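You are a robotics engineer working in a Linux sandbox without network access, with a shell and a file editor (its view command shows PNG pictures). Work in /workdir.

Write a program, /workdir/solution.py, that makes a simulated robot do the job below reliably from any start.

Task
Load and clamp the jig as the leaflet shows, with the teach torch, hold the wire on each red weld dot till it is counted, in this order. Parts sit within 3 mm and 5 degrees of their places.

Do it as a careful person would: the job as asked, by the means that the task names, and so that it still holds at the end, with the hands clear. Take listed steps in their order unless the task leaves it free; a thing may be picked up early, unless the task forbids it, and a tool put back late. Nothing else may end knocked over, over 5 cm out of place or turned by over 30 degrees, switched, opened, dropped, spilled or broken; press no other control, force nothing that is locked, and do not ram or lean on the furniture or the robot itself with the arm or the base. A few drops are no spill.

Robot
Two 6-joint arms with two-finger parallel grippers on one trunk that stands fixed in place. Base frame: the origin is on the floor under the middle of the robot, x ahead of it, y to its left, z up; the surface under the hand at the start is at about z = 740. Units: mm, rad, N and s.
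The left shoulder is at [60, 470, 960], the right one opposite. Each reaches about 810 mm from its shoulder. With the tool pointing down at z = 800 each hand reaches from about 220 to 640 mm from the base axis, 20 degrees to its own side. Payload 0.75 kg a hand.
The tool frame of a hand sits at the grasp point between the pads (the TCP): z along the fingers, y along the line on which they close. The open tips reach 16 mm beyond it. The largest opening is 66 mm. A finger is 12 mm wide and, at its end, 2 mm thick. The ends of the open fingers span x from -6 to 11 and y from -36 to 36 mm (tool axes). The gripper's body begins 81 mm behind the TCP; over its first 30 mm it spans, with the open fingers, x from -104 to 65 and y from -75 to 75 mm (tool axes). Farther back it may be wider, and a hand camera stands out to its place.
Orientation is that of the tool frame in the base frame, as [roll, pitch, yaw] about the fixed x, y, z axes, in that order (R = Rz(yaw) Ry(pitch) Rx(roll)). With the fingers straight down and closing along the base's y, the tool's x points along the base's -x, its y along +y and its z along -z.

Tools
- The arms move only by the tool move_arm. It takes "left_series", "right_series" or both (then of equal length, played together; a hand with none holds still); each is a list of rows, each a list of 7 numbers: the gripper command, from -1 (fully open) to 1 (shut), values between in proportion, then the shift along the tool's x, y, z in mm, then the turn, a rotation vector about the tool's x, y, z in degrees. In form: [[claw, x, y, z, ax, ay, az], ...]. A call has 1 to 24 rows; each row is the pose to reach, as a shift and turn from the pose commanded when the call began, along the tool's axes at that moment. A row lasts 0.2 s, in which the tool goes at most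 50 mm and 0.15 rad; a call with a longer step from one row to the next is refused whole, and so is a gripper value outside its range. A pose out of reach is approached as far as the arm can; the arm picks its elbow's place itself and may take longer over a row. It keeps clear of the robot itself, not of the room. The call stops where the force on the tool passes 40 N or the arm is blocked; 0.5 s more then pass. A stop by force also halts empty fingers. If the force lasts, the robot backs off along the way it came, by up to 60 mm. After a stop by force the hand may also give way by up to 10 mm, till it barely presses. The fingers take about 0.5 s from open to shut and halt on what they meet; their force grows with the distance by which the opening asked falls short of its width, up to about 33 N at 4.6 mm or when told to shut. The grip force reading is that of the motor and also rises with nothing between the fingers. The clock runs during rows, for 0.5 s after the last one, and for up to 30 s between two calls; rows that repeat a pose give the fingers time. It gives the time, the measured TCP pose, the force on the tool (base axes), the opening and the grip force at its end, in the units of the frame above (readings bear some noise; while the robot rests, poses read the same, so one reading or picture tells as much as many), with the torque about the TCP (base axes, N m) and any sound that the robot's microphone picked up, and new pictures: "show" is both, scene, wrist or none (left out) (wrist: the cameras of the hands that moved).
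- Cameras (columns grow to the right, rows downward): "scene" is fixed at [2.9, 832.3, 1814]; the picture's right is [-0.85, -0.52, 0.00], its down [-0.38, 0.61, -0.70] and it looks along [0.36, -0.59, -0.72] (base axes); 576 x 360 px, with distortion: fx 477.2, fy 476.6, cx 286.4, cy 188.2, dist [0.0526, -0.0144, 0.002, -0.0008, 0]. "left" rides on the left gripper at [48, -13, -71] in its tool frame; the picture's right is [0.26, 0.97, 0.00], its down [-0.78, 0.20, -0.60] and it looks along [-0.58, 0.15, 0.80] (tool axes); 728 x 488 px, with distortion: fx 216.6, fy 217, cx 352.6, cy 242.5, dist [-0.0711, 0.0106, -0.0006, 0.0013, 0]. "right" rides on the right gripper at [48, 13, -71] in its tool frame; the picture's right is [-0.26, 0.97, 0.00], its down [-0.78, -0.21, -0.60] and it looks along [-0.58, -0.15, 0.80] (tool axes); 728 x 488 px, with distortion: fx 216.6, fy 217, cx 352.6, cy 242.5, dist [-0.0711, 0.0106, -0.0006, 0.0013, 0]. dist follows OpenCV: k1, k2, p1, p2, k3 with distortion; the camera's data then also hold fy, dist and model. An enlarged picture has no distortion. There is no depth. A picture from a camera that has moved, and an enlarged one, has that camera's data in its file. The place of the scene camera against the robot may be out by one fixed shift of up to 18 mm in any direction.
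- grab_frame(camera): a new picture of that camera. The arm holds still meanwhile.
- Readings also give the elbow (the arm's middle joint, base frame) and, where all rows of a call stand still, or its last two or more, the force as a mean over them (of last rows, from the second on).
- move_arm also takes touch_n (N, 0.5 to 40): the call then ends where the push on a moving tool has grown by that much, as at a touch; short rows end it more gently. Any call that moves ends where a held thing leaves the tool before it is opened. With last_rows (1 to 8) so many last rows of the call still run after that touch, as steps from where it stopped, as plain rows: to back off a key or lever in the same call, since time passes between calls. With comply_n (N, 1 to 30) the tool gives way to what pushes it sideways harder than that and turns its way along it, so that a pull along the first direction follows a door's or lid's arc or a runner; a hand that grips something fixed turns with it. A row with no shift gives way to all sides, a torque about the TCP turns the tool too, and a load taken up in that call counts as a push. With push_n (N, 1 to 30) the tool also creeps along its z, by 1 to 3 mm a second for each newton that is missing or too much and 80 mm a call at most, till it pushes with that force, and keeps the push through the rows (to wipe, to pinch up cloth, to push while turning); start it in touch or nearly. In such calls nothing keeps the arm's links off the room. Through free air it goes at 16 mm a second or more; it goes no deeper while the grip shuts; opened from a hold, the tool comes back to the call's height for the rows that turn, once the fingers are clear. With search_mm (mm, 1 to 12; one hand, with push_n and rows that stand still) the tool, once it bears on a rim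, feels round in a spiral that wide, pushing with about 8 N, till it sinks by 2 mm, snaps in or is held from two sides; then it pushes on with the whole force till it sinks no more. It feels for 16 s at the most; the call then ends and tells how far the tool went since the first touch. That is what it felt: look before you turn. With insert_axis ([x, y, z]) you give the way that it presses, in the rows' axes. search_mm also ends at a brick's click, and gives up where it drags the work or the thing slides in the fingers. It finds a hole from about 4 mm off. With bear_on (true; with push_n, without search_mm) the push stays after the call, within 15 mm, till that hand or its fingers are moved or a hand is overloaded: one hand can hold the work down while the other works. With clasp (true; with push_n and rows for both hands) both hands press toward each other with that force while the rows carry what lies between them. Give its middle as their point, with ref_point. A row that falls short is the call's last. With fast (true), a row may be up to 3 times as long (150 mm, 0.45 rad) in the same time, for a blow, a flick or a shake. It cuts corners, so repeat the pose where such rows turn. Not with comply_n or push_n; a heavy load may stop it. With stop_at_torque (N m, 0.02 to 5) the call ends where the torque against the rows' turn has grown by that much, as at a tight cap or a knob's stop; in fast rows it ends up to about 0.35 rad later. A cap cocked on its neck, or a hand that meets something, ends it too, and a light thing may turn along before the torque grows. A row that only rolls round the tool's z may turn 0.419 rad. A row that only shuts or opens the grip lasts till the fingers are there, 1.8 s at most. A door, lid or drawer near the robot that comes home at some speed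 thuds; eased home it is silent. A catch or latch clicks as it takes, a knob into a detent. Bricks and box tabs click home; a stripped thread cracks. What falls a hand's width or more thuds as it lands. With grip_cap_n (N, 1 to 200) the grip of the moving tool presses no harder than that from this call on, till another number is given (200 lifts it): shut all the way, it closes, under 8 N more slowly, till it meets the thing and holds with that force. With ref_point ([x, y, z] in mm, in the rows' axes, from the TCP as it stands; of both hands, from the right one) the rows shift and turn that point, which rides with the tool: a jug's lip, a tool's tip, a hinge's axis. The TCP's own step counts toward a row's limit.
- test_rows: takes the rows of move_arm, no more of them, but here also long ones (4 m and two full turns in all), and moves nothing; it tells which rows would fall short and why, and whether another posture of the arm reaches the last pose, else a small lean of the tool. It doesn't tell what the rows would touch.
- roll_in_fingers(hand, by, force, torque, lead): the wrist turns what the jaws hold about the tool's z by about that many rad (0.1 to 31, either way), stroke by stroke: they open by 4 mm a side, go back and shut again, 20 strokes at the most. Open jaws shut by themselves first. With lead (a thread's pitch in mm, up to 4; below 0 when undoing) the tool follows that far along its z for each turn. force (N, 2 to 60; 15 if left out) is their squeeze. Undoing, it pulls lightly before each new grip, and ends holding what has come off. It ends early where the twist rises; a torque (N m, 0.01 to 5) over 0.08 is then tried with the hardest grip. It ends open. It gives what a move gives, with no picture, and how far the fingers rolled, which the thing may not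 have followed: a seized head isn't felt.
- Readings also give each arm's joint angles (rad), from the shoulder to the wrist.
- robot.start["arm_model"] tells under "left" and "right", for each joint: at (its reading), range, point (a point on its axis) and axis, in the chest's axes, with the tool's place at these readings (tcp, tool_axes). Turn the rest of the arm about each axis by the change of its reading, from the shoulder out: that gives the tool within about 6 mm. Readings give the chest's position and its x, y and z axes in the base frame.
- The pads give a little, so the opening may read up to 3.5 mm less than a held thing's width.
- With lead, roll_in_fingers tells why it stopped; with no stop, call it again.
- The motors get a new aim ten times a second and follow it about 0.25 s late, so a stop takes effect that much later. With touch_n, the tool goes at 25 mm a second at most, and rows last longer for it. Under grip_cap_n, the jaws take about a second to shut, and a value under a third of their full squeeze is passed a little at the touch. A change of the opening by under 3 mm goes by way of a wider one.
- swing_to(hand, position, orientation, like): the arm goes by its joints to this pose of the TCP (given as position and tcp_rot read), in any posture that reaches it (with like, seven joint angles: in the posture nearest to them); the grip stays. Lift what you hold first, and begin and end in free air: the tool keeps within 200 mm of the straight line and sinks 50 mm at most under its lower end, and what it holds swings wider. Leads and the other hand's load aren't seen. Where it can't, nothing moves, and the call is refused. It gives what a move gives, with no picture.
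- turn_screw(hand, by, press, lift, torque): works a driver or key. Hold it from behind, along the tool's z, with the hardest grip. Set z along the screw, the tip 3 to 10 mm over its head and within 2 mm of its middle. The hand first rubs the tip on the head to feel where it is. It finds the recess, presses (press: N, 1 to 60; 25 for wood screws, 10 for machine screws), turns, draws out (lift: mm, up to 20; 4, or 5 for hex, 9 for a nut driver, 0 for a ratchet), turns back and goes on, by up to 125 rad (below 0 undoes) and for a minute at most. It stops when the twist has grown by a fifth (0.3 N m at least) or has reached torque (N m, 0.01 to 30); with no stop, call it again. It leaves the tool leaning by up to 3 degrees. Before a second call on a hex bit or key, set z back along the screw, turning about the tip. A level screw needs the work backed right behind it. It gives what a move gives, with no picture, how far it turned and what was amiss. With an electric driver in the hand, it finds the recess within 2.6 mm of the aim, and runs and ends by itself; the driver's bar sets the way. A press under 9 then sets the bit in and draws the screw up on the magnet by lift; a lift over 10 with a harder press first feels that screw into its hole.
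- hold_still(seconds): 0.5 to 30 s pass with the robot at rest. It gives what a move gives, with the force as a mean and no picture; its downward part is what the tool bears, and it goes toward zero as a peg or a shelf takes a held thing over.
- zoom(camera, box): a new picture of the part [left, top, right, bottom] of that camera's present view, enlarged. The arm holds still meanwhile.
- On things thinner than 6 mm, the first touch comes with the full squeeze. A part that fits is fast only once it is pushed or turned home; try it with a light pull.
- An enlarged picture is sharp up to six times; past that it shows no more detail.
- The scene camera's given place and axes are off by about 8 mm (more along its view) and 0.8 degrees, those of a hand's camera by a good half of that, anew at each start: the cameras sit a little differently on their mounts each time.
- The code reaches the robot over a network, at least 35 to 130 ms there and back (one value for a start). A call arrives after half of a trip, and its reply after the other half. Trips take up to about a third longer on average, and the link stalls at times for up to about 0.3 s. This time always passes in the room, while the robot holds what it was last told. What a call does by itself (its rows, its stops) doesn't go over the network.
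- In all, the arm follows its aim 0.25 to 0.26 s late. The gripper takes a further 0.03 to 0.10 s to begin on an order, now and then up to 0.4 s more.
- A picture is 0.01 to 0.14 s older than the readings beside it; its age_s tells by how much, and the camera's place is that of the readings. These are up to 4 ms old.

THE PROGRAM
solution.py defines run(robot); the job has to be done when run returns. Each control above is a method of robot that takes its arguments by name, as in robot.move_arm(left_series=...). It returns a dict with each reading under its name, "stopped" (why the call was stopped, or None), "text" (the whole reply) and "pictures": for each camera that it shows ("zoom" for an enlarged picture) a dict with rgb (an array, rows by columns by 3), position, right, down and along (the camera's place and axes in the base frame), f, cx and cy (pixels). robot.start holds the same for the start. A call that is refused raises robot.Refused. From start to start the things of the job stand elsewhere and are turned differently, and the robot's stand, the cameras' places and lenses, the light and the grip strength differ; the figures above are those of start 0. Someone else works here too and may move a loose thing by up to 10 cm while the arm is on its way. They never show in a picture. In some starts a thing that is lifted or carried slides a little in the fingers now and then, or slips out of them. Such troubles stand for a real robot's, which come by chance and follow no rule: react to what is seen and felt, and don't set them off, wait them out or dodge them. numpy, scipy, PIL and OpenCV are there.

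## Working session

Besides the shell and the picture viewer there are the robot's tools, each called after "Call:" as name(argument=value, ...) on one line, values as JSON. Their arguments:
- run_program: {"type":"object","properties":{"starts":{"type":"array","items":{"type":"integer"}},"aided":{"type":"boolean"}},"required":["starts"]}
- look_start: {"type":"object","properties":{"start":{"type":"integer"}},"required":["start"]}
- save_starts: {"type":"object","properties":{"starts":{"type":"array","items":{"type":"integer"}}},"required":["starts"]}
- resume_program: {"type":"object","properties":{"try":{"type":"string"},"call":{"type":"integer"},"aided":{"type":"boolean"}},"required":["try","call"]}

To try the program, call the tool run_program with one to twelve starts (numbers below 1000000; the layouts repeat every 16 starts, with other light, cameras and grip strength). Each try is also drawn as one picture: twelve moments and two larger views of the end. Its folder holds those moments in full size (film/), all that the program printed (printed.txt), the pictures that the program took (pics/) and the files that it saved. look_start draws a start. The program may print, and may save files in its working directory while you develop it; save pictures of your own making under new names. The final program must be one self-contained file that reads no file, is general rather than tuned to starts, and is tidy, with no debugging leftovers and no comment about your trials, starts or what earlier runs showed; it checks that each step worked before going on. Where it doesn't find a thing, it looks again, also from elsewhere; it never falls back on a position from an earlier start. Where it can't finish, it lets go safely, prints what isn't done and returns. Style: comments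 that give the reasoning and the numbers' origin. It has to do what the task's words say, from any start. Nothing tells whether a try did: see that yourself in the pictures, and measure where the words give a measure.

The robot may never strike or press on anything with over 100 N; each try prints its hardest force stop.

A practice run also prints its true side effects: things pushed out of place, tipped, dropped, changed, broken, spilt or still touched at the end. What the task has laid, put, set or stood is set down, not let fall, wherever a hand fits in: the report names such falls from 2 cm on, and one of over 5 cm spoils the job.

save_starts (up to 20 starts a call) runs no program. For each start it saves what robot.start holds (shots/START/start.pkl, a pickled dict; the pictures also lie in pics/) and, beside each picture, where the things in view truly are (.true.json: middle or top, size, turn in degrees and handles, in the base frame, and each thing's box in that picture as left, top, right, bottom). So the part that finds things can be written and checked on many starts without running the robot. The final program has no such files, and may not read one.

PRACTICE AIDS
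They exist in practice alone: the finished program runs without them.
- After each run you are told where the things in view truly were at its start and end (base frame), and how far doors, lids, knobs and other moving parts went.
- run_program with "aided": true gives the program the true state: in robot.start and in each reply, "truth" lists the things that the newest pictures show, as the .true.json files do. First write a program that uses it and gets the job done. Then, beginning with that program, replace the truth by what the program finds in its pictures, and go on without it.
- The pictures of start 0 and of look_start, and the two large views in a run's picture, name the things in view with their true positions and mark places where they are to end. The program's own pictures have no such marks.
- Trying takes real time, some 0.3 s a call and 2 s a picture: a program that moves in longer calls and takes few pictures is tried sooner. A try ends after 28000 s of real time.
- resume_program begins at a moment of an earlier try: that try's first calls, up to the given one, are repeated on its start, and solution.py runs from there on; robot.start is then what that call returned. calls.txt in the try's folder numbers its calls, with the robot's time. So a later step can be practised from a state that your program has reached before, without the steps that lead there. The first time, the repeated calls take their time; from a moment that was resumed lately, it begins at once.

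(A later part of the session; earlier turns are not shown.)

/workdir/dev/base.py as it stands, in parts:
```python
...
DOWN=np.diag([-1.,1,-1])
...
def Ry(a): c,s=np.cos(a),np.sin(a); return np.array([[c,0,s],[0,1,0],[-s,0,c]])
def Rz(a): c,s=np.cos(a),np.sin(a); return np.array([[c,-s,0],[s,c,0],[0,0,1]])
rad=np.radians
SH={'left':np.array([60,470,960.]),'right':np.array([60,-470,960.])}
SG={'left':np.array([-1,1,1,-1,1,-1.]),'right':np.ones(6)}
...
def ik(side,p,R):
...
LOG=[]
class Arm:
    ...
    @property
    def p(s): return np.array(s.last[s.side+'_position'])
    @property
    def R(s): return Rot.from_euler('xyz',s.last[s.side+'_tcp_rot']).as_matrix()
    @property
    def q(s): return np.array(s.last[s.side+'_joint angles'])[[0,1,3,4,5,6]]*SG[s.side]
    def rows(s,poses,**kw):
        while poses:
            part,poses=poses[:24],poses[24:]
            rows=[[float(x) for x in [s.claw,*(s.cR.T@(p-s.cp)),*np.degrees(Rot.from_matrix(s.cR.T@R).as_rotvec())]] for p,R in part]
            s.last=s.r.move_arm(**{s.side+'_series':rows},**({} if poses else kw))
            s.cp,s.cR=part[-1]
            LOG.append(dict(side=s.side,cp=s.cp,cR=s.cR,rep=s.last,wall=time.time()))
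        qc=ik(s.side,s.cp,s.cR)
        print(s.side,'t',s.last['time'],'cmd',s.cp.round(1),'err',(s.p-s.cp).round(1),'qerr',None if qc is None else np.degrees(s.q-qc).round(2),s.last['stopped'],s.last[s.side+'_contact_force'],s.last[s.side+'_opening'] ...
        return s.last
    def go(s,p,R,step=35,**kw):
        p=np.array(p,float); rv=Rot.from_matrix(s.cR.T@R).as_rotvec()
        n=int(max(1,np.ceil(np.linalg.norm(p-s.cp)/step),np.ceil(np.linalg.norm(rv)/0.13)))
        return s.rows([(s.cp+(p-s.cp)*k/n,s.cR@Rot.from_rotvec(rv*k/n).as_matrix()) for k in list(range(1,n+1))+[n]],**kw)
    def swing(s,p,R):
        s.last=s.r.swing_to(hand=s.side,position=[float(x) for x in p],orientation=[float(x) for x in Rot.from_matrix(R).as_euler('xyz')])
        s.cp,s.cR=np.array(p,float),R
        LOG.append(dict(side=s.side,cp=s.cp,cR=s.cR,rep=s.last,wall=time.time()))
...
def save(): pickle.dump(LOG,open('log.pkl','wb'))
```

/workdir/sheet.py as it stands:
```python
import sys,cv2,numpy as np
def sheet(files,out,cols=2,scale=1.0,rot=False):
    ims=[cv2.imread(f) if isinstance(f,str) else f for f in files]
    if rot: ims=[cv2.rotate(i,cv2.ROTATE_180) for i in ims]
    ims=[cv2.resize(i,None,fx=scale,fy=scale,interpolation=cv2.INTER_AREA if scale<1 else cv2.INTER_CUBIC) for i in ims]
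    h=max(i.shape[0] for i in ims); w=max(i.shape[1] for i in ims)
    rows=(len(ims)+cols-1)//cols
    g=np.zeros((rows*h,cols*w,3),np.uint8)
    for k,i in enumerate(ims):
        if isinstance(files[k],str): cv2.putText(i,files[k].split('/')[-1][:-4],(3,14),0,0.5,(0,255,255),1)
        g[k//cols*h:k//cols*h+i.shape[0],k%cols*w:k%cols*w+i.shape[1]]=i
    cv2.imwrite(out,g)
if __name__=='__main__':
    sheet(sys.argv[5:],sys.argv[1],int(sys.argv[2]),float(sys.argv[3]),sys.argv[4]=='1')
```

View /workdir/v/a.png

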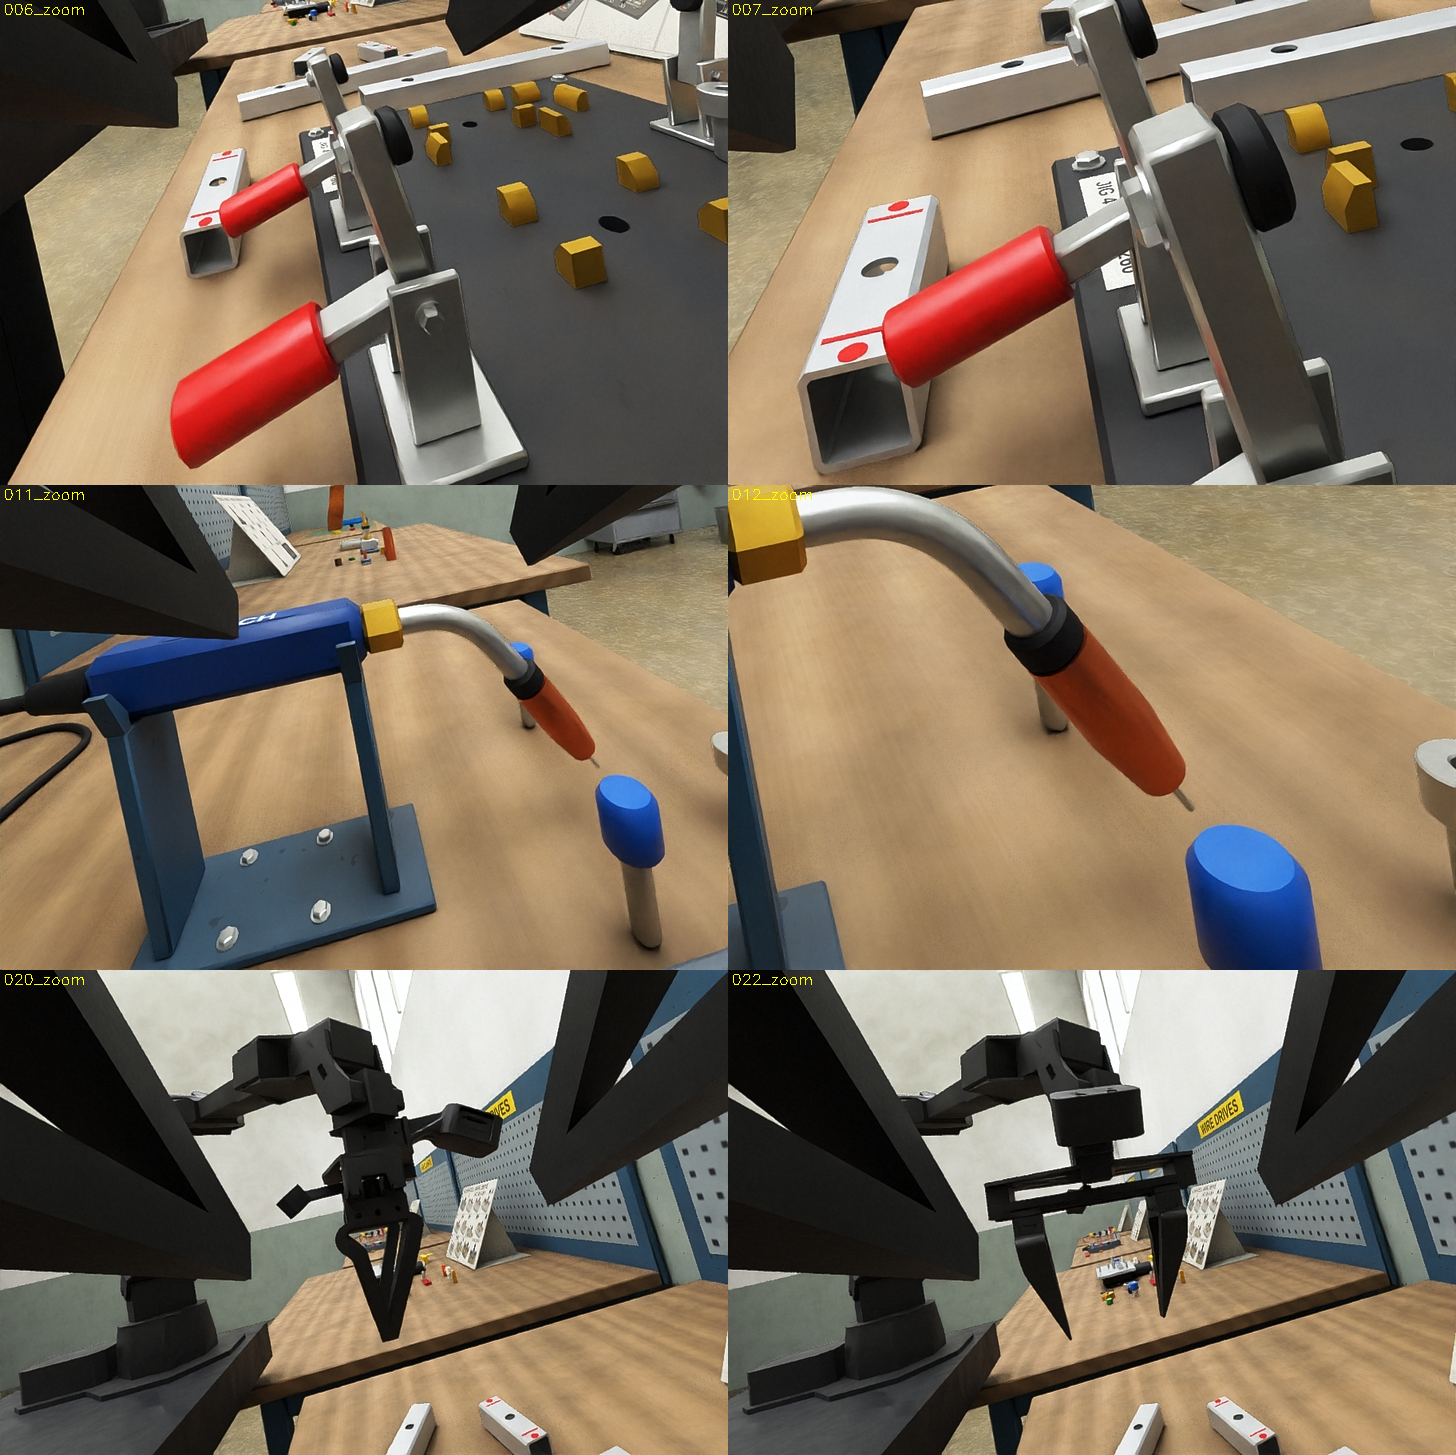

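```bash
cd /workdir
cat > dev/cam.py <<'E'
import json,sys
sys.path.insert(0,'/workdir/dev')
from base import *
class Cam:
    def __init__(s,f):
        d=json.load(open(f[:-4]+'.json')); s.name=f
        s.im=cv2.imread(f); s.p=np.array(d['position']); s.R=Rot.from_matrix(np.array([d['right'],d['down'],d['along']]).T).as_matrix()
        s.K=np.array([[d['f'],0,d['cx']],[0,d.get('fy',d['f']),d['cy']],[0,0,1]]); s.D=np.array(d.get('dist',[0]*5),float)
    def proj(s,X,p=None,R=None):
        Y=(np.asarray(X,float)-(s.p if p is None else p))@(s.R if R is None else R)
        x,y=Y[...,0]/Y[...,2],Y[...,1]/Y[...,2]; r=x*x+y*y; k1,k2,p1,p2,k3=s.D; g=1+k1*r+k2*r*r
        return np.stack([s.K[0,0]*(x*g+2*p1*x*y+p2*(r+2*x*x))+s.K[0,2],s.K[1,1]*(y*g+p1*(r+2*y*y)+2*p2*x*y)+s.K[1,2]],-1)
    def ray(s,u):
        v=cv2.undistortPointsIter(np.array(u,float).reshape(-1,1,2),s.K,s.D,None,None,(3,50,1e-8)).reshape(-1,2)
        v=np.c_[v,np.ones(len(v))]@s.R.T; return v/np.linalg.norm(v,axis=1)[:,None]
    def plane(s,u,z,ax=2):
        v=s.ray(u); return s.p+v*((z-s.p[ax])/v[:,ax])[:,None]
    def top(s,c,half,z,k=2):
        g=np.mgrid[half[0]:-half[0]:-1/k,half[1]:-half[1]:-1/k]
        u=s.proj(np.stack([g[0]+c[0],g[1]+c[1],g[0]*0+z],-1)).astype(np.float32)
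        return cv2.remap(s.im,u[...,0],u[...,1],cv2.INTER_LINEAR)
def brass_blobs(c,amin=8):
    f=c.im.astype(np.float32); B,G,R=f[...,0],f[...,1],f[...,2]
    m=((G-B)/(G+B+20)>0.27)&(G>0.55*R)
    n,l,st,ce=cv2.connectedComponentsWithStats(m.astype(np.uint8))
    return ce[1:][st[1:,4]>=amin],m
E
cat > /tmp/a.py <<'E'
import sys; sys.path.insert(0,'dev')
from cam import *
c=Cam('runs/004_start11/pics/007_zoom.png')
# top-face centres picked in the rotated sheet
P=np.array([[152,143],[108,181],[103,229],[197,194],[168,214],[301,180],[359,167],[445,132],[476,137],[461,72],[506,88],[527,123],[87,377],[164,353],[197,362],[320,305],[389,285],[502,267],[521,243],[584,226],[613,282],[593,343],[74,454]])
u=np.array([727,484])-P
X=c.plane(u,767)-[480,-240,0]; print(X[:,:2].round(0).tolist())
print(c.plane(np.array([727,484])-np.array([[136,288],[340,232],[518,183],[714,392]]),756)-[480,-240,0])
for s in (5,7,14):
    c=Cam(f'shots/{s}/pics/000_scene.png'); J=[t['centre'] for t in json.load(open(f'shots/{s}/pics/000_scene.true.json'))['things'] if t['name']=='small weld jig'][0]
    u,m=brass_blobs(c,3); X=c.plane(u,762)-J; X=X[(abs(X[:,0])<110)&(abs(X[:,1])<175)]; print(s,X[:,:2].round(0).tolist())
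E
python3 /tmp/a.py
```

```text
[[71.0, 103.0], [54.0, 128.0], [28.0, 129.0], [33.0, 77.0], [26.0, 93.0], [25.0, 15.0], [23.0, -22.0], [29.0, -83.0], [21.0, -102.0], [67.0, -113.0], [47.0, -138.0], [21.0, -139.0], [-34.0, 131.0], [-35.0, 96.0], [-43.0, 80.0], [-37.0, 18.0], [-38.0, -20.0], [-46.0, -83.0], [-39.0, -99.0], [-41.0, -139.0], [-68.0, -138.0], [-86.0, -111.0], [-59.0, 134.0]]
[[  -3.94   114.303  756.   ]
 [  -6.937   -1.606  756.   ]
 [  -9.903 -119.169  756.   ]
 [-120.076 -163.147  756.   ]]
5 [[77.0, -103.0], [61.0, -128.0], [34.0, -134.0], [33.0, -126.0], [38.0, -79.0], [-29.0, -126.0], [33.0, -10.0], [-29.0, -95.0], [-54.0, -127.0], [31.0, 25.0], [-37.0, -77.0], [-73.0, -104.0], [-31.0, -9.0], [-30.0, 23.0]]
7 [[-68.0, 144.0], [49.0, 142.0], [-41.0, 143.0], [22.0, 141.0], [-84.0, 119.0], [64.0, 114.0], [-47.0, 96.0], [25.0, 94.0], [20.0, 23.0], [-42.0, 25.0], [19.0, -15.0], [-42.0, -13.0], [24.0, -84.0], [-46.0, -86.0], [64.0, -104.0], [-87.0, -101.0], [-42.0, -120.0], [20.0, -122.0], [-71.0, -120.0], [-43.0, -131.0], [19.0, -133.0], [45.0, -134.0], [-69.0, -131.0]]
14 [[36.0, 117.0], [10.0, 116.0], [54.0, 95.0], [-75.0, 120.0], [-50.0, 117.0], [14.0, 71.0], [-93.0, 97.0], [-55.0, 72.0], [11.0, 3.0], [-49.0, 3.0], [-50.0, -34.0]]
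```

```bash
cd /workdir; cat > dev/fitjig.py <<'E'
from cam import *
import glob
from scipy.optimize import least_squares
from scipy.ndimage import map_coordinates
from scipy.spatial import cKDTree
# each stop: normal axis, face coordinate, sign of body direction, centre along, length
AX=[0,0,1,1,1,1]; SGN=[1,-1,1,1,-1,1]
g0=np.array([70.5,107,20, 44.5,81,16, 130.5,57.5,18, 130.5,31,12, 104.5,31,12, 13,31,12, 8,4,12,6.])
def stops(g):
    th,top,h,h0=g[18:]; V=[]
    for k in range(6):
        f,c,l=g[3*k:3*k+3]
        v=np.array([[f+SGN[k]*a,c+e*l/2,z] for a,z in [(0,0),(0,h0),(th-top,h),(th,h),(th,0)] for e in (-1,1)])
        if AX[k]: v=v[:,[1,0,2]]
        for sx in(-1,1):
            for sy in(-1,1): V.append(v*[sx,sy,1]+[0,0,756])
    return np.array(V)
def init(c):
    C=stops(g0).mean(1); u,m=brass_blobs(c,10); v=c.ray(u); d=C-c.p; dist=np.linalg.norm(d,axis=1); d/=dist[:,None]
    pr=np.argwhere(v@d.T>np.cos(rad(9))); best=(0,None)
    rng=np.random.default_rng(0)
    if len(pr)<4: return 0
    for _ in range(3000):
        (a,b),(e,f)=pr[rng.integers(len(pr),size=2)]
        if a==e or b==f or abs(np.arccos(v[a]@v[e])/np.arccos(d[b]@d[f])-1)>0.08: continue
        r=Rot.align_vectors(d[[b,f]],v[[a,e]])[0]
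        if r.magnitude()>rad(9): continue
        E=np.linalg.norm(r.apply(v)[:,None]-d,axis=2)*dist; sc=np.maximum(0,1-E.min(0)/7).sum()
        if sc>best[0]: best=(sc,E)
    if best[1] is None: return 0
    E=best[1]; ok=E.min(0)<6; uu=u[E.argmin(0)[ok]]
    x=least_squares(lambda x:np.r_[(c.proj(C[ok],c.p+x[:3],Rot.from_rotvec(x[3:]).as_matrix()@c.R)-uu).ravel(),x[:3]/5],np.zeros(6),loss='soft_l1').x
    c.p=c.p+x[:3]; c.R=Rot.from_rotvec(x[3:]).as_matrix()@c.R
    return ok.sum()
def edges(c,V,rng):
    f=cv2.GaussianBlur(c.im.astype(np.float32),(0,0),0.6); F=(f[...,1]-f[...,0])/(f[...,1]+f[...,0]+40)
    out=[]
    for k,v in enumerate(V):
        if ((v-c.p)@c.R[:,2]).min()<20: continue
        u=c.proj(v)
        if u.min()<5 or u[:,0].max()>722 or u[:,1].max()>479: continue
        h=cv2.convexHull(u.astype(np.float32),returnPoints=False).ravel()
        for a,b in zip(h,np.roll(h,-1)):
            l=np.linalg.norm(u[a]-u[b])
            if l<5: continue
            n=(u[b]-u[a])[::-1]*[1,-1]/l; n*=np.sign(n@(u[a]-u.mean(0)))
            for t in np.linspace(0,1,min(int(l/5),4)+2)[1:-1]:
                q=u[a]*(1-t)+u[b]*t; s=np.arange(-rng,rng+.1,.25); pr=map_coordinates(F,(q+s[:,None]*n).T[::-1],order=1); gr=pr[:-4]-pr[4:]; i=gr.argmax()
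                if gr[i]>0.05 and 0<i<len(gr)-1:
                    w=np.maximum(gr-gr[i]*.6,0)*(abs(np.arange(len(gr))-i)<7); out.append((k,a,b,t,*n,n@q+(w@s[2:-2])/w.sum()))
    return np.array(out)
if __name__=='__main__':
    cams=[]
    for f in sorted(glob.glob('runs/004_start11/pics/*zoom.png')+glob.glob('runs/005_start27/pics/00*zoom.png'))+['runs/002_start0/pics/007_zoom.png']:
        c=Cam(f); c.p=c.p-([480,-240,0] if 'start0' not in f else [480,-40,0]); c.p0,c.R0=c.p,c.R; n=init(c)
        if n>=5: cams.append(c)
    g=g0.copy()
    for rng in (8,6,4,3,3):
        Es=[edges(c,stops(g),rng) for c in cams]
        def res(x):
            V=stops(x[:22]); r=[(x[:22]-g0)*.01,[(x[6]-130.5)*100]]
            for i,(c,E) in enumerate(zip(cams,Es)):
                y=x[22+6*i:28+6*i]; k,a,b=E[:,:3].astype(int).T; X=V[k,a]*(1-E[:,3:4])+V[k,b]*E[:,3:4]
                r+=[(c.proj(X,c.p+y[:3],Rot.from_rotvec(y[3:]/200).as_matrix()@c.R)*E[:,4:6]).sum(1)-E[:,6],y*.01]
            return np.concatenate(r)
        s=least_squares(res,np.r_[g,np.zeros(6*len(cams))],loss='cauchy',f_scale=rng/6,max_nfev=25); g=s.x[:22]
        for i,c in enumerate(cams):
            y=s.x[22+6*i:28+6*i]; c.p=c.p+y[:3]; c.R=Rot.from_rotvec(y[3:]/200).as_matrix()@c.R
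    print(np.median(abs(s.fun)),g[:18].reshape(6,3).round(2).tolist(),g[18:])
    for c,E in zip(cams,Es): print(c.name[5:],len(E),(c.p-c.p0).round(1),np.degrees(Rot.from_matrix(c.R@c.R0.T).as_rotvec()).round(2))
    pickle.dump({c.name:(c.p,c.R) for c in cams},open('dev/cams.pkl','wb'))
E
time python3 dev/fitjig.py
```

```text
0.29621137026696687 [[70.66, 109.93, 22.0], [44.4, 82.15, 16.39], [130.5, 57.61, 17.98], [130.54, 30.95, 12.12], [104.67, 30.85, 12.1], [13.28, 31.11, 12.02]] [ 9.235  4.652 13.866  5.802]
004_start11/pics/007_zoom.png 304 [ 1.8 -4.   1. ] [ 1.11 -0.91  1.53]
004_start11/pics/008_zoom.png 95 [ 2.3 -6.6  4.3] [ 1.76 -0.91  1.36]
004_start11/pics/009_zoom.png 67 [0.4 0.7 5. ] [-0.05 -1.28  1.69]
004_start11/pics/012_zoom.png 187 [2.1 7.1 2. ] [-0.07 -0.59  1.45]
004_start11/pics/018_zoom.png 167 [-8.  -2.4  2. ] [ 0.52 -2.01  1.67]
004_start11/pics/022_zoom.png 299 [-9.2  2.5  3. ] [ 0.18 -2.    1.58]
004_start11/pics/024_zoom.png 99 [-8.8 -1.1  7.3] [ 1.2  -1.92  1.54]
004_start11/pics/026_zoom.png 75 [-4.8  1.5  3.6] [ 0.47 -1.31  1.17]
004_start11/pics/030_zoom.png 70 [-6.2  3.7  1.1] [-0.22 -1.47  1.27]
005_start27/pics/006_zoom.png 175 [ 0.7  6.2 -2.6] [-0.5  -1.72  1.23]
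002_start0/pics/007_zoom.png 163 [ 0.9  8.9 -5. ] [-2.85  1.85 -0.05]
real	0m7.431s
user	0m12.101s
sys	0m0.204s
```

```bash
cd /workdir
cat dev/base.py - > solution.py <<'E'
def print(*a): pass
def run(robot):
    LOG.append(dict(side=None,rep=robot.start,wall=time.time()))
    L=Arm(robot,'left'); R=Arm(robot,'right')
    J=np.array([t['centre'] for t in robot.start['truth'] if t['name']=='small weld jig'][0]); J[2]=0
    c=robot.start['pictures']['scene']
    def z(P,k):
        X=np.array([c['right'],c['down'],c['along']])@(np.array(P)-c['position']); u=X[:2]/X[2]*c['f']+[c['cx'],c['cy']]
        w,h=288/k,180/k; u=np.clip(u,[w,h],[576-w,360-h])
        r=robot.zoom(camera='scene',box=[int(u[0]-w),int(u[1]-h),int(u[0]+w),int(u[1]+h)]); LOG.append(dict(side='scene',zoom=1,rep=r))
    L.swing([200,200,1000],Rz(rad(-60))@DOWN); R.swing([200,-200,1000],Rz(rad(60))@DOWN)
    z(J+[0,-100,760],1.6); z(J+[0,0,760],3); z(J+[10,-345,810],2.5); z(J+[0,-240,760],2.5)
    for t in robot.start['truth']:
        if t['name']=='weld bush' and (t['tilt'] or t['centre'][2]<760): z(t['centre'],6)
    for n in ('locating pin','marked cross tube'): z([t for t in robot.start['truth'] if t['name']==n][0]['centre'],6)
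    # hand views of the jig in many postures
    rng=np.random.default_rng(1)
    for A in (L,R):
        home=A.cp,A.cR; n=0
        while n<14:
            to=J+[0,0,760]-SH[A.side]; hd=np.arctan2(to[1],to[0])
            Rm=Rz(hd+rng.uniform(-.6,.6))@Ry(-rng.uniform(-.2,.7))@Rz(rng.uniform(-1.4,1.4))@DOWN
            p=J+[rng.uniform(-200,80),rng.uniform(-250,250),rng.uniform(900,1000)]
            v=Rm.T@(J+[0,0,760]-p)-[48,0,-71]; v/=np.linalg.norm(v)
            if ik(A.side,p,Rm) is None or v@[-.15,0,.99]<.88 or (p+Rm@[55,0,-75])[2]<900: continue
            try: A.swing(p+[0,0,25*(n%2)],Rm)
            except robot.Refused: continue
            A.go(p,Rm,show='wrist'); n+=1
        A.swing(*home)
    save()
E
```

```text
(no output)
```

Call:
run_program(starts=[7,9,5,2], aided=true)

```text
start 7: the program ran to its end; ended at 83 s after 68 calls; force stops 0; side effects: none; picture: runs/006_start7/film.png
truly, at the start (base frame, mm): long frame rail middle [522.0, 281.0, 752.0], turned -5.0 degrees; long frame rail middle [476.0, 386.0, 752.0], turned -5.0 degrees; marked cross tube middle [301.0, 87.0, 752.0], turned 87.0 degrees; plain cross tube middle [452.0, 528.0, 752.0], turned 41.0 degrees; marked cross tube middle [315.0, 483.0, 752.0], turned 60.0 degrees; weld bush middle [471.0, 25.0, 774.0], turned -49.0 degrees; weld bush middle [557.0, 23.0, 774.0], turned -48.0 degrees; weld bush middle [345.0, -67.0, 758.0], turned 138.0 degrees; weld bush middle [685.0, -157.0, 758.0], turned -85.0 degrees; locating pin middle [620.0, 67.0, 769.0], turned 155.0 degrees; locating pin middle [610.0, -234.0, 769.0], turned 28.0 degrees; locating pin middle [296.0, -104.0, 769.0], turned 81.0 degrees; teach torch middle [495.0, -285.0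, 816.0], turned -180.0 degrees; small weld jig middle [480.0, 60.0, 770.0], turned -90.0 degrees; first jig toggle clamp middle [358.0, 102.0, 795.0], turned to 100.0 degrees (shut 0.0, open 100.0); second jig toggle clamp middle [358.0, 18.0, 795.0], turned to 100.0 degrees (shut 0.0, open 100.0)
truly, at the end (base frame, mm): long frame rail middle [522.0, 281.0, 752.0], turned -5.0 degrees; long frame rail middle [476.0, 386.0, 752.0], turned -5.0 degrees; marked cross tube middle [301.0, 87.0, 752.0], turned 87.0 degrees; plain cross tube middle [452.0, 528.0, 752.0], turned 41.0 degrees; marked cross tube middle [315.0, 483.0, 752.0], turned 60.0 degrees; weld bush middle [471.0, 25.0, 774.0], turned -49.0 degrees; weld bush middle [557.0, 23.0, 774.0], turned -48.0 degrees; weld bush middle [345.0, -67.0, 758.0], turned 138.0 degrees; weld bush middle [685.0, -157.0, 758.0], turned -85.0 degrees; locating pin middle [620.0, 67.0, 769.0], turned 155.0 degrees; locating pin middle [610.0, -234.0, 769.0], turned 28.0 degrees; locating pin middle [296.0, -104.0, 769.0], turned 81.0 degrees; teach torch middle [495.0, -285.0, 816.0], turned -180.0 degrees; small weld jig middle [480.0, 60.0, 770.0], turned -90.0 degrees; first jig toggle clamp middle [358.0, 102.0, 795.0], turned to 100.0 degrees (shut 0.0, open 100.0); second jig toggle clamp middle [358.0, 18.0, 795.0], turned to 100.0 degrees (shut 0.0, open 100.0)
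truly, parts that move: first jig toggle clamp turns from 0 (shut) to 100 (open) degrees: 100 at the start, 100 to 100 on the way, 100 at the end; second jig toggle clamp turns from 0 (shut) to 100 (open) degrees: 100 at the start, 100 to 100 on the way, 100 at the end; third jig toggle clamp turns from 0 (shut) to 100 (open) degrees: 100 at the start, 100 to 100 on the way, 100 at the end; fourth jig toggle clamp turns from 0 (shut) to 100 (open) degrees: 100 at the start, 100 to 100 on the way, 100 at the end

start 9: the program ran to its end; ended at 87 s after 70 calls; force stops 1, the hardest at 40 N; side effects: none; picture: runs/006_start9/film.png
truly, at the start (base frame, mm): long frame rail middle [319.0, -128.0, 752.0], turned 95.0 degrees; long frame rail middle [405.0, 316.0, 752.0], turned -139.0 degrees; marked cross tube middle [627.0, 55.0, 752.0], turned 100.0 degrees; plain cross tube middle [609.0, 252.0, 752.0], turned -130.0 degrees; marked cross tube middle [383.0, 74.0, 752.0], turned 17.0 degrees; weld bush middle [492.0, -128.0, 774.0], turned -113.0 degrees; weld bush middle [383.0, -218.0, 774.0], turned -131.0 degrees; weld bush middle [684.0, -224.0, 758.0], turned -121.0 degrees; weld bush middle [333.0, -302.0, 758.0], turned -15.0 degrees; locating pin middle [643.0, -78.0, 769.0], turned 149.0 degrees; locating pin middle [621.0, -244.0, 769.0], turned 50.0 degrees; locating pin middle [539.0, -330.0, 769.0], turned -98.0 degrees; teach torch middle [495.0, -485.0, 816.0], turned -180.0 degrees; small weld jig middle [480.0, -140.0, 770.0], turned -90.0 degrees; first jig toggle clamp middle [358.0, -98.0, 795.0], turned to 99.6 degrees (shut 0.0, open 100.0); second jig toggle clamp middle [358.0, -182.0, 795.0], turned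 to 99.6 degrees (shut 0.0, open 100.0)
truly, at the end (base frame, mm): long frame rail middle [319.0, -128.0, 752.0], turned 95.0 degrees; long frame rail middle [405.0, 316.0, 752.0], turned -139.0 degrees; marked cross tube middle [627.0, 55.0, 752.0], turned 100.0 degrees; plain cross tube middle [609.0, 252.0, 752.0], turned -130.0 degrees; marked cross tube middle [383.0, 74.0, 752.0], turned 17.0 degrees; weld bush middle [492.0, -128.0, 774.0], turned -113.0 degrees; weld bush middle [383.0, -218.0, 774.0], turned -131.0 degrees; weld bush middle [684.0, -224.0, 758.0], turned -121.0 degrees; weld bush middle [333.0, -302.0, 758.0], turned -15.0 degrees; locating pin middle [643.0, -78.0, 769.0], turned 149.0 degrees; locating pin middle [621.0, -244.0, 769.0], turned 50.0 degrees; locating pin middle [539.0, -330.0, 769.0], turned -98.0 degrees; teach torch middle [495.0, -485.0, 816.0], turned -180.0 degrees; small weld jig middle [480.0, -140.0, 770.0], turned -90.0 degrees; third jig toggle clamp middle [602.0, -98.0, 795.0], turned to 100.0 degrees (shut 0.0, open 100.0); first jig toggle clamp middle [358.0, -98.0, 795.0], turned to 99.6 degrees (shut 0.0, open 100.0)
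truly, parts that move: first jig toggle clamp turns from 0 (shut) to 100 (open) degrees: 99.6 at the start, 99.6 to 99.6 on the way, 99.6 at the end; second jig toggle clamp turns from 0 (shut) to 100 (open) degrees: 99.6 at the start, 99.6 to 99.6 on the way, 99.6 at the end; third jig toggle clamp turns from 0 (shut) to 100 (open) degrees: 100 at the start, 100 to 100 on the way, 100 at the end; fourth jig toggle clamp turns from 0 (shut) to 100 (open) degrees: 100 at the start, 100 to 100 on the way, 100 at the end

start 5: the program ran to its end; ended at 86 s after 69 calls; force stops 0; side effects: none; picture: runs/006_start5/film.png
truly, at the start (base frame, mm): long frame rail middle [457.0, 127.0, 752.0], turned -6.0 degrees; long frame rail middle [390.0, 187.0, 752.0], turned -1.0 degrees; marked cross tube middle [479.0, 287.0, 752.0], turned -15.0 degrees; plain cross tube middle [324.0, 325.0, 752.0], turned -16.0 degrees; marked cross tube middle [618.0, 257.0, 752.0], turned -77.0 degrees; weld bush middle [536.0, -473.0, 758.0], turned 7.0 degrees; weld bush middle [339.0, 20.0, 774.0], turned 135.0 degrees; weld bush middle [365.0, -236.0, 774.0], turned 65.0 degrees; weld bush middle [298.0, -196.0, 758.0], turned 173.0 degrees; locating pin middle [638.0, -309.0, 769.0], turned 20.0 degrees; locating pin middle [335.0, -541.0, 769.0], turned 180.0 degrees; locating pin middle [611.0, 21.0, 769.0], turned -156.0 degrees; teach torch middle [445.0, -435.0, 816.0], turned -180.0 degrees; small weld jig middle [430.0, -90.0, 770.0], turned -90.0 degrees; first jig toggle clamp middle [308.0, -48.0, 795.0], turned to 100.0 degrees (shut 0.0, open 100.0); second jig toggle clamp middle [308.0, -132.0, 795.0], turned to 100.0 degrees (shut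 0.0, open 100.0)
truly, at the end (base frame, mm): long frame rail middle [457.0, 127.0, 752.0], turned -6.0 degrees; long frame rail middle [390.0, 187.0, 752.0], turned -1.0 degrees; marked cross tube middle [479.0, 287.0, 752.0], turned -15.0 degrees; plain cross tube middle [324.0, 325.0, 752.0], turned -16.0 degrees; marked cross tube middle [618.0, 257.0, 752.0], turned -77.0 degrees; weld bush middle [536.0, -473.0, 758.0], turned 7.0 degrees; weld bush middle [339.0, 20.0, 774.0], turned 135.0 degrees; weld bush middle [365.0, -236.0, 774.0], turned 65.0 degrees; weld bush middle [298.0, -196.0, 758.0], turned 173.0 degrees; locating pin middle [638.0, -309.0, 769.0], turned 20.0 degrees; locating pin middle [335.0, -541.0, 769.0], turned 180.0 degrees; locating pin middle [611.0, 21.0, 769.0], turned -156.0 degrees; teach torch middle [445.0, -435.0, 816.0], turned -180.0 degrees; small weld jig middle [430.0, -90.0, 770.0], turned -90.0 degrees; second jig toggle clamp middle [308.0, -132.0, 795.0], turned to 100.0 degrees (shut 0.0, open 100.0); first jig toggle clamp middle [308.0, -48.0, 795.0], turned to 100.0 degrees (shut 0.0, open 100.0)
truly, parts that move: first jig toggle clamp turns from 0 (shut) to 100 (open) degrees: 100 at the start, 100 to 100 on the way, 100 at the end; second jig toggle clamp turns from 0 (shut) to 100 (open) degrees: 100 at the start, 100 to 100 on the way, 100 at the end; fourth jig toggle clamp turns from 0 (shut) to 100 (open) degrees: 100 at the start, 100 to 100 on the way, 100 at the end; third jig toggle clamp turns from 0 (shut) to 100 (open) degrees: 100 at the start, 100 to 100 on the way, 100 at the end

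start 2: the program ran to its end; ended at 83 s after 69 calls; force stops 0; side effects: none; picture: runs/006_start2/film.png
truly, at the start (base frame, mm): long frame rail middle [469.0, 173.0, 752.0], turned 3.0 degrees; long frame rail middle [475.0, 224.0, 752.0], turned -1.0 degrees; marked cross tube middle [340.0, 368.0, 752.0], turned -144.0 degrees; plain cross tube middle [568.0, 362.0, 752.0], turned -30.0 degrees; marked cross tube middle [679.0, 225.0, 752.0], turned 72.0 degrees; weld bush middle [543.0, -77.0, 774.0], turned 95.0 degrees; weld bush middle [646.0, -129.0, 758.0], turned 176.0 degrees; weld bush middle [307.0, -133.0, 758.0], turned -107.0 degrees; weld bush middle [500.0, -323.0, 749.0], turned 161.0 degrees; locating pin middle [673.0, -173.0, 769.0], turned 102.0 degrees; locating pin middle [574.0, -470.0, 769.0], turned 129.0 degrees; locating pin middle [328.0, -434.0, 769.0], turned -172.0 degrees; teach torch middle [495.0, -385.0, 816.0], turned -180.0 degrees; small weld jig middle [480.0, -40.0, 770.0], turned -90.0 degrees; first jig toggle clamp middle [358.0, 2.0, 795.0], turned to 100.0 degrees (shut 0.0, open 100.0); second jig toggle clamp middle [358.0, -82.0, 795.0], turned to 100.0 degrees (shut 0.0, open 100.0)
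truly, at the end (base frame, mm): long frame rail middle [469.0, 173.0, 752.0], turned 3.0 degrees; long frame rail middle [475.0, 224.0, 752.0], turned -1.0 degrees; marked cross tube middle [340.0, 368.0, 752.0], turned -144.0 degrees; plain cross tube middle [568.0, 362.0, 752.0], turned -30.0 degrees; marked cross tube middle [679.0, 225.0, 752.0], turned 72.0 degrees; weld bush middle [543.0, -77.0, 774.0], turned 95.0 degrees; weld bush middle [646.0, -129.0, 758.0], turned 176.0 degrees; weld bush middle [307.0, -133.0, 758.0], turned -107.0 degrees; weld bush middle [500.0, -323.0, 749.0], turned 161.0 degrees; locating pin middle [673.0, -173.0, 769.0], turned 102.0 degrees; locating pin middle [574.0, -470.0, 769.0], turned 129.0 degrees; locating pin middle [328.0, -434.0, 769.0], turned -172.0 degrees; teach torch middle [495.0, -385.0, 816.0], turned -180.0 degrees; small weld jig middle [480.0, -40.0, 770.0], turned -90.0 degrees; second jig toggle clamp middle [358.0, -82.0, 795.0], turned to 100.0 degrees (shut 0.0, open 100.0); first jig toggle clamp middle [358.0, 2.0, 795.0], turned to 100.0 degrees (shut 0.0, open 100.0)
truly, parts that move: first jig toggle clamp turns from 0 (shut) to 100 (open) degrees: 100 at the start, 100 to 100 on the way, 100 at the end; second jig toggle clamp turns from 0 (shut) to 100 (open) degrees: 100 at the start, 100 to 100 on the way, 100 at the end; third jig toggle clamp turns from 0 (shut) to 100 (open) degrees: 100 at the start, 100 to 100 on the way, 100 at the end; fourth jig toggle clamp turns from 0 (shut) to 100 (open) degrees: 100 at the start, 100 to 100 on the way, 100 at the end
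```

```bash
cd /workdir; cat > dev/poses.py <<'E'
from fitjig import *
G=np.array([70.6,110,22, 44.4,82,16, 130.6,57.5,18, 130.6,31,12, 104.4,31,12, 13.1,31,12, 9.2,4.6,14,6.]); V=stops(G)
def refine(c,rngs=(3,2,2)):
    for rng in rngs:
        E=edges(c,V,rng)
        if len(E)<20: return 0
        k,a,b=E[:,:3].astype(int).T; X=V[k,a]*(1-E[:,3:4])+V[k,b]*E[:,3:4]
        s=least_squares(lambda y:(c.proj(X,c.p+y[:3],Rot.from_rotvec(y[3:]/200).as_matrix()@c.R)*E[:,4:6]).sum(1)-E[:,6],np.zeros(6),loss='cauchy',f_scale=.4); y=s.x
        c.p=c.p+y[:3]; c.R=Rot.from_rotvec(y[3:]/200).as_matrix()@c.R
    c.H=s.jac.T@s.jac/.5**2; c.res=np.median(abs(s.fun)); return len(E)
if __name__=='__main__':
    out={}
    for s in (7,9,5,2):
        L=pickle.load(open(f'runs/006_start{s}/log.pkl','rb'))
        J=np.array([t['centre'] for t in L[0]['rep']['truth'] if t['name']=='small weld jig'][0]); J[2]=0
        for i,e in enumerate(L):
            if e['rep']['stopped']: print(s,i,e['rep']['stopped'],e['rep'][e['side']+'_joint angles'],e['rep'][e['side']+'_contact_force'],e['rep']['text'][:300])
        for side in('left','right'):
            es=[(i,e) for i,e in enumerate(L) if e['side']==side and side in e['rep']['pictures']]
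            fs=sorted(glob.glob(f'runs/006_start{s}/pics/*_{side}.png'))[1:]
            for (i,e),f in zip(es,fs):
                c=Cam(f); p0,R0=c.p,c.R; c.p=c.p-J
                if init(c)<7 or not refine(c): continue
                q=lambda e:np.array(e['rep'][side+'_joint angles'])[[0,1,3,4,5,6]]*SG[side]
                out.setdefault((s,side),[]).append(dict(f=f,q=q(e),qprev=q(L[i-1]),qc=ik(side,e['cp'],e['cR']),p0=p0,R0=R0,p=c.p+J,R=c.R,H=c.H,res=c.res,J=J,tp=np.array(e['rep'][side+'_position']),tR=Rot.from_euler('xyz',e['rep'][side+'_tcp_rot']).as_matrix()))
    pickle.dump(out,open('dev/poses.pkl','wb'))
    for k,v in out.items(): print(k,len(v),np.round([d['res'] for d in v],2))
    for k in [(7,'left'),(9,'right')]:
      for d in out[k]: print(d['q'].round(2),(d['p']-d['p0']).round(1),np.degrees(Rz(-d['q'][0])@Rot.from_matrix(d['R']@d['R0'].T).as_rotvec()).round(2))
E
time python3 dev/poses.py
```

```text
9 39 stopped (left hand): the force on the tool passed its limit at 40 N (the readings are from after the stop); the commanded pose is now the measured one [0.799, 1.037, 0.0, 0.541, 0.133, 1.114, -1.014] [-18.4, 17.9, -4.1] time: 43.4
left_position: [514.0, -30.8, 880.8]
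left_tcp_rot: [2.822, 0.347, 1.302]
left_contact_force: [-18.4, 17.9, -4.1]
left_wrist_torque: [-0.24, -0.22, 0.06]
left_opening: 66.0
left_grasp_force: 0.0
left_joint angles: [0.799, 1.037, 0.0, 0.541, 0.133, 1.114, -1.014]
left_elbow: [260.9, 263.1, 
(7, 'left') 14 [0.3  0.3  0.3  0.3  0.34 0.36 0.27 0.21 0.31 0.31 0.27 0.29 0.36 0.29]
(7, 'right') 14 [0.32 0.32 0.22 0.33 0.33 0.27 0.21 0.38 0.32 0.26 0.2  0.24 0.25 0.29]
(9, 'left') 14 [0.36 0.28 0.31 0.25 0.34 0.27 0.39 0.33 0.36 0.31 0.27 0.46 0.3  0.31]
(9, 'right') 14 [0.26 0.25 0.27 0.32 0.26 0.43 0.3  0.28 0.28 0.28 0.32 0.31 0.34 0.33]
(5, 'left') 14 [0.32 0.36 0.34 0.24 0.26 0.34 0.25 0.28 0.33 0.26 0.21 0.24 0.27 0.27]
(5, 'right') 14 [0.21 0.23 0.21 0.32 0.27 0.25 0.24 0.25 0.26 0.25 0.25 0.36 0.2  0.27]
(2, 'left') 14 [0.23 0.31 0.4  0.28 0.25 0.3  0.31 0.26 0.32 0.35 0.3  0.32 0.26 0.38]
(2, 'right') 14 [0.22 0.3  0.29 0.31 0.28 0.33 0.4  0.35 0.38 0.28 0.44 0.39 0.29 0.28]
[-0.95  0.55  1.01 -0.    1.57 -0.52] [ 1.2  1.5 -0.8] [-1.09  0.7   0.67]
[-0.91  0.07  1.78 -0.12  1.06  0.57] [-2.4  0.  -3. ] [ 0.13 -0.07  1.17]
[-0.84  0.7   0.82  0.    1.61 -1.12] [-1.3  0.9 -1.9] [-1.1   0.27  0.77]
[-1.02  0.08  1.75  0.12  1.21 -1.  ] [-5.1  3.3 -7.7] [-0.57 -0.73  0.8 ]
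[-0.91  0.02  2.21  0.63  0.5  -1.46] [-1.4  0.2 -1.2] [-1.21  0.21  1.  ]
[-0.59  0.47  1.35 -0.26  1.04  1.09] [-0.   1.6 -1.5] [-0.15 -0.04  1.12]
[-0.97  0.41  1.59  0.27  0.91 -1.64] [-1.8  0.7 -0.5] [-1.45 -0.18  0.83]
[-0.76  0.49  1.26 -0.02  1.48  0.12] [ 0.2  5.8 -7.3] [-0.97 -0.54  0.71]
[-1.    0.41  1.59  0.27  0.68 -1.13] [-1.7 -1.6 -1.8] [-0.85  0.39  1.05]
[-0.79  0.46  1.24  0.3   1.06 -1.48] [-1.  -5.9 -3.5] [-0.63  0.98  0.7 ]
[-0.74  0.56  1.34 -0.02  0.75  0.62] [-1.1  0.6 -1.2] [-0.14  0.06  1.43]
[-1.04  0.48  1.24  0.19  1.09 -0.53] [-3.2  0.8 -3.3] [-0.4   0.11  0.92]
[-0.7   0.15  2.01 -0.65  0.46  0.22] [-1.  -0.9 -2.6] [-0.26  0.47  1.03]
[-0.83  0.02  2.09  0.35  0.66 -1.01] [-0.6  0.3 -3.1] [-1.06  0.16  0.92]
[ 0.62  0.1   1.76 -0.02  1.24 -1.01] [ 7.7 -5.  -6.7] [ 1.14  1.56 -0.61]
[ 0.4  -0.62  2.43  0.02  0.89  1.24] [ -7.2   1.4 -14.2] [ 0.65 -0.97 -0.91]
[ 0.39  0.39  1.31  0.02  1.53 -0.48] [ 8.9 -8.9 -8.2] [ 2.04  1.97 -0.25]
[ 1.07  0.17  1.71 -0.15  0.96  0.19] [-1.3 -5.2 -5.9] [ 0.16  0.76 -0.54]
[ 0.57  0.54  1.07 -0.04  1.47 -0.71] [ 1.6 -5.4 -6.9] [ 0.61  0.83 -0.56]
[ 0.98 -0.1   2.14 -0.63  0.63  1.32] [-1.2 -2.5 -7.9] [ 0.08  0.33 -0.73]
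[ 0.74 -0.48  2.38 -0.3   0.88  1.14] [-2.2 -1.2 -8.2] [ 0.41  0.25 -0.71]
[ 0.43 -0.43  2.59  0.65  0.52 -0.8 ] [  0.1  -5.6 -14.5] [ 0.79 -0.57  0.31]
[ 0.87  0.03  2.16 -0.33  0.66  1.45] [-1.9 -1.5 -6.1] [ 0.16  0.42 -0.89]
[ 1.02  0.24  1.55 -0.43  1.09  1.79] [-2.6 -0.3 -9.2] [-0.07  0.17 -0.91]
[ 0.43  0.24  1.66 -0.    1.06 -0.36] [ 1.  -6.2 -8.3] [ 1.16  0.71 -0.41]
[0.52 0.44 1.5  0.11 0.81 0.22] [-4.4 -2.9 -6.5] [ 0.24 -0.02 -0.56]
[ 0.21  0.36  1.62  0.26  1.06 -2.33] [ 1.8 -3.6 -7.5] [ 0.77  0.14 -0.66]
[ 0.8   0.16  1.94 -0.32  0.5   0.97] [-0.7 -0.9 -6. ] [ 0.23  0.77 -0.9 ]
real	0m21.639s
user	0m20.696s
sys	0m0.714s
```

```bash
cd /workdir; cat > dev/meas.py <<'E'
from poses import *
def scene(s):
    L=pickle.load(open(f'runs/006_start{s}/log.pkl','rb'))
    J=np.array([t['centre'] for t in L[0]['rep']['truth'] if t['name']=='small weld jig'][0]); J[2]=0
    cs=[Cam(f) for f in sorted(glob.glob(f'runs/006_start{s}/pics/*zoom.png'))]
    for c in cs: c.p=c.p-J
    c=cs[1]; p0=c.p.copy(); init(c)
    for rng in (4,3,2):
        E=edges(c,V,rng); k,a,b=E[:,:3].astype(int).T; X=V[k,a]*(1-E[:,3:4])+V[k,b]*E[:,3:4]
        y=least_squares(lambda y:np.r_[(c.proj(X,c.p+y[:3],Rot.from_rotvec(y[3:]/200).as_matrix()@c.R)*E[:,4:6]).sum(1)-E[:,6],(c.p+y[:3]-p0)/8],np.zeros(6),loss='soft_l1',f_scale=.4).x
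        c.p=c.p+y[:3]; c.R=Rot.from_rotvec(y[3:]/200).as_matrix()@c.R
    for d in cs: d.p,d.R=c.p,c.R
    return cs,J
def rect(c,ax,val,ra,rb,k,step):
    a,b=np.meshgrid(np.arange(ra[0],ra[1],np.sign(ra[1]-ra[0])/k),np.arange(rb[0],rb[1],np.sign(rb[1]-rb[0])/k)); o=a*0+val
    X=np.stack({2:[b,a,o],1:[a,o,b],0:[o,a,b]}[ax],-1); u=c.proj(X).astype(np.float32)
    im=cv2.remap(c.im,u[...,0],u[...,1],cv2.INTER_CUBIC); g=im.copy()
    for t in np.arange(np.ceil(min(ra)/step)*step,max(ra),step): x=int(abs(t-ra[0])*k); cv2.line(g,(x,0),(x,9999),(0,255,0)); cv2.putText(im,'%d'%t,(x+1,10),0,.35,(255,255,0)); cv2.putText(g,'%d'%t,(x+1,10),0,.35,(255,255,0))
    for t in np.arange(np.ceil(min(rb)/step)*step,max(rb),step): x=int(abs(t-rb[0])*k); cv2.line(g,(0,x),(9999,x),(0,255,0)); cv2.putText(im,'%d'%t,(0,x-1),0,.35,(255,255,0)); cv2.putText(g,'%d'%t,(0,x-1),0,.35,(255,255,0))
    return cv2.addWeighted(im,.7,g,.3,0)
sys.path.insert(0,'/workdir')
from sheet import sheet
if __name__=='__main__':
    c7,_=scene(7); c5,_=scene(5)
    P=pickle.load(open('dev/cams.pkl','rb')); f='runs/005_start27/pics/006_zoom.png'; c=Cam(f); c.p,c.R=P[f]
    t=Cam('runs/005_start27/pics/011_zoom.png'); t.p=t.p-[480,-240,0]+[0,0,-2]; t.R=Rot.from_rotvec(rad([-.5,-1.2,1.2])).as_matrix()@t.R
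    sheet([rect(c,1,-42,(-180,-40),(850,745),5,10),rect(c7[2],1,-345,(-130,150),(900,700),2.5,20),rect(c7[1],2,756,(190,-190),(140,-140),1.85,20),rect(c7[3],2,740,(-140,-420),(180,-180),1.45,20)],'v/a.png',2)
E
python3 dev/meas.py
```

```text
(no output)
```

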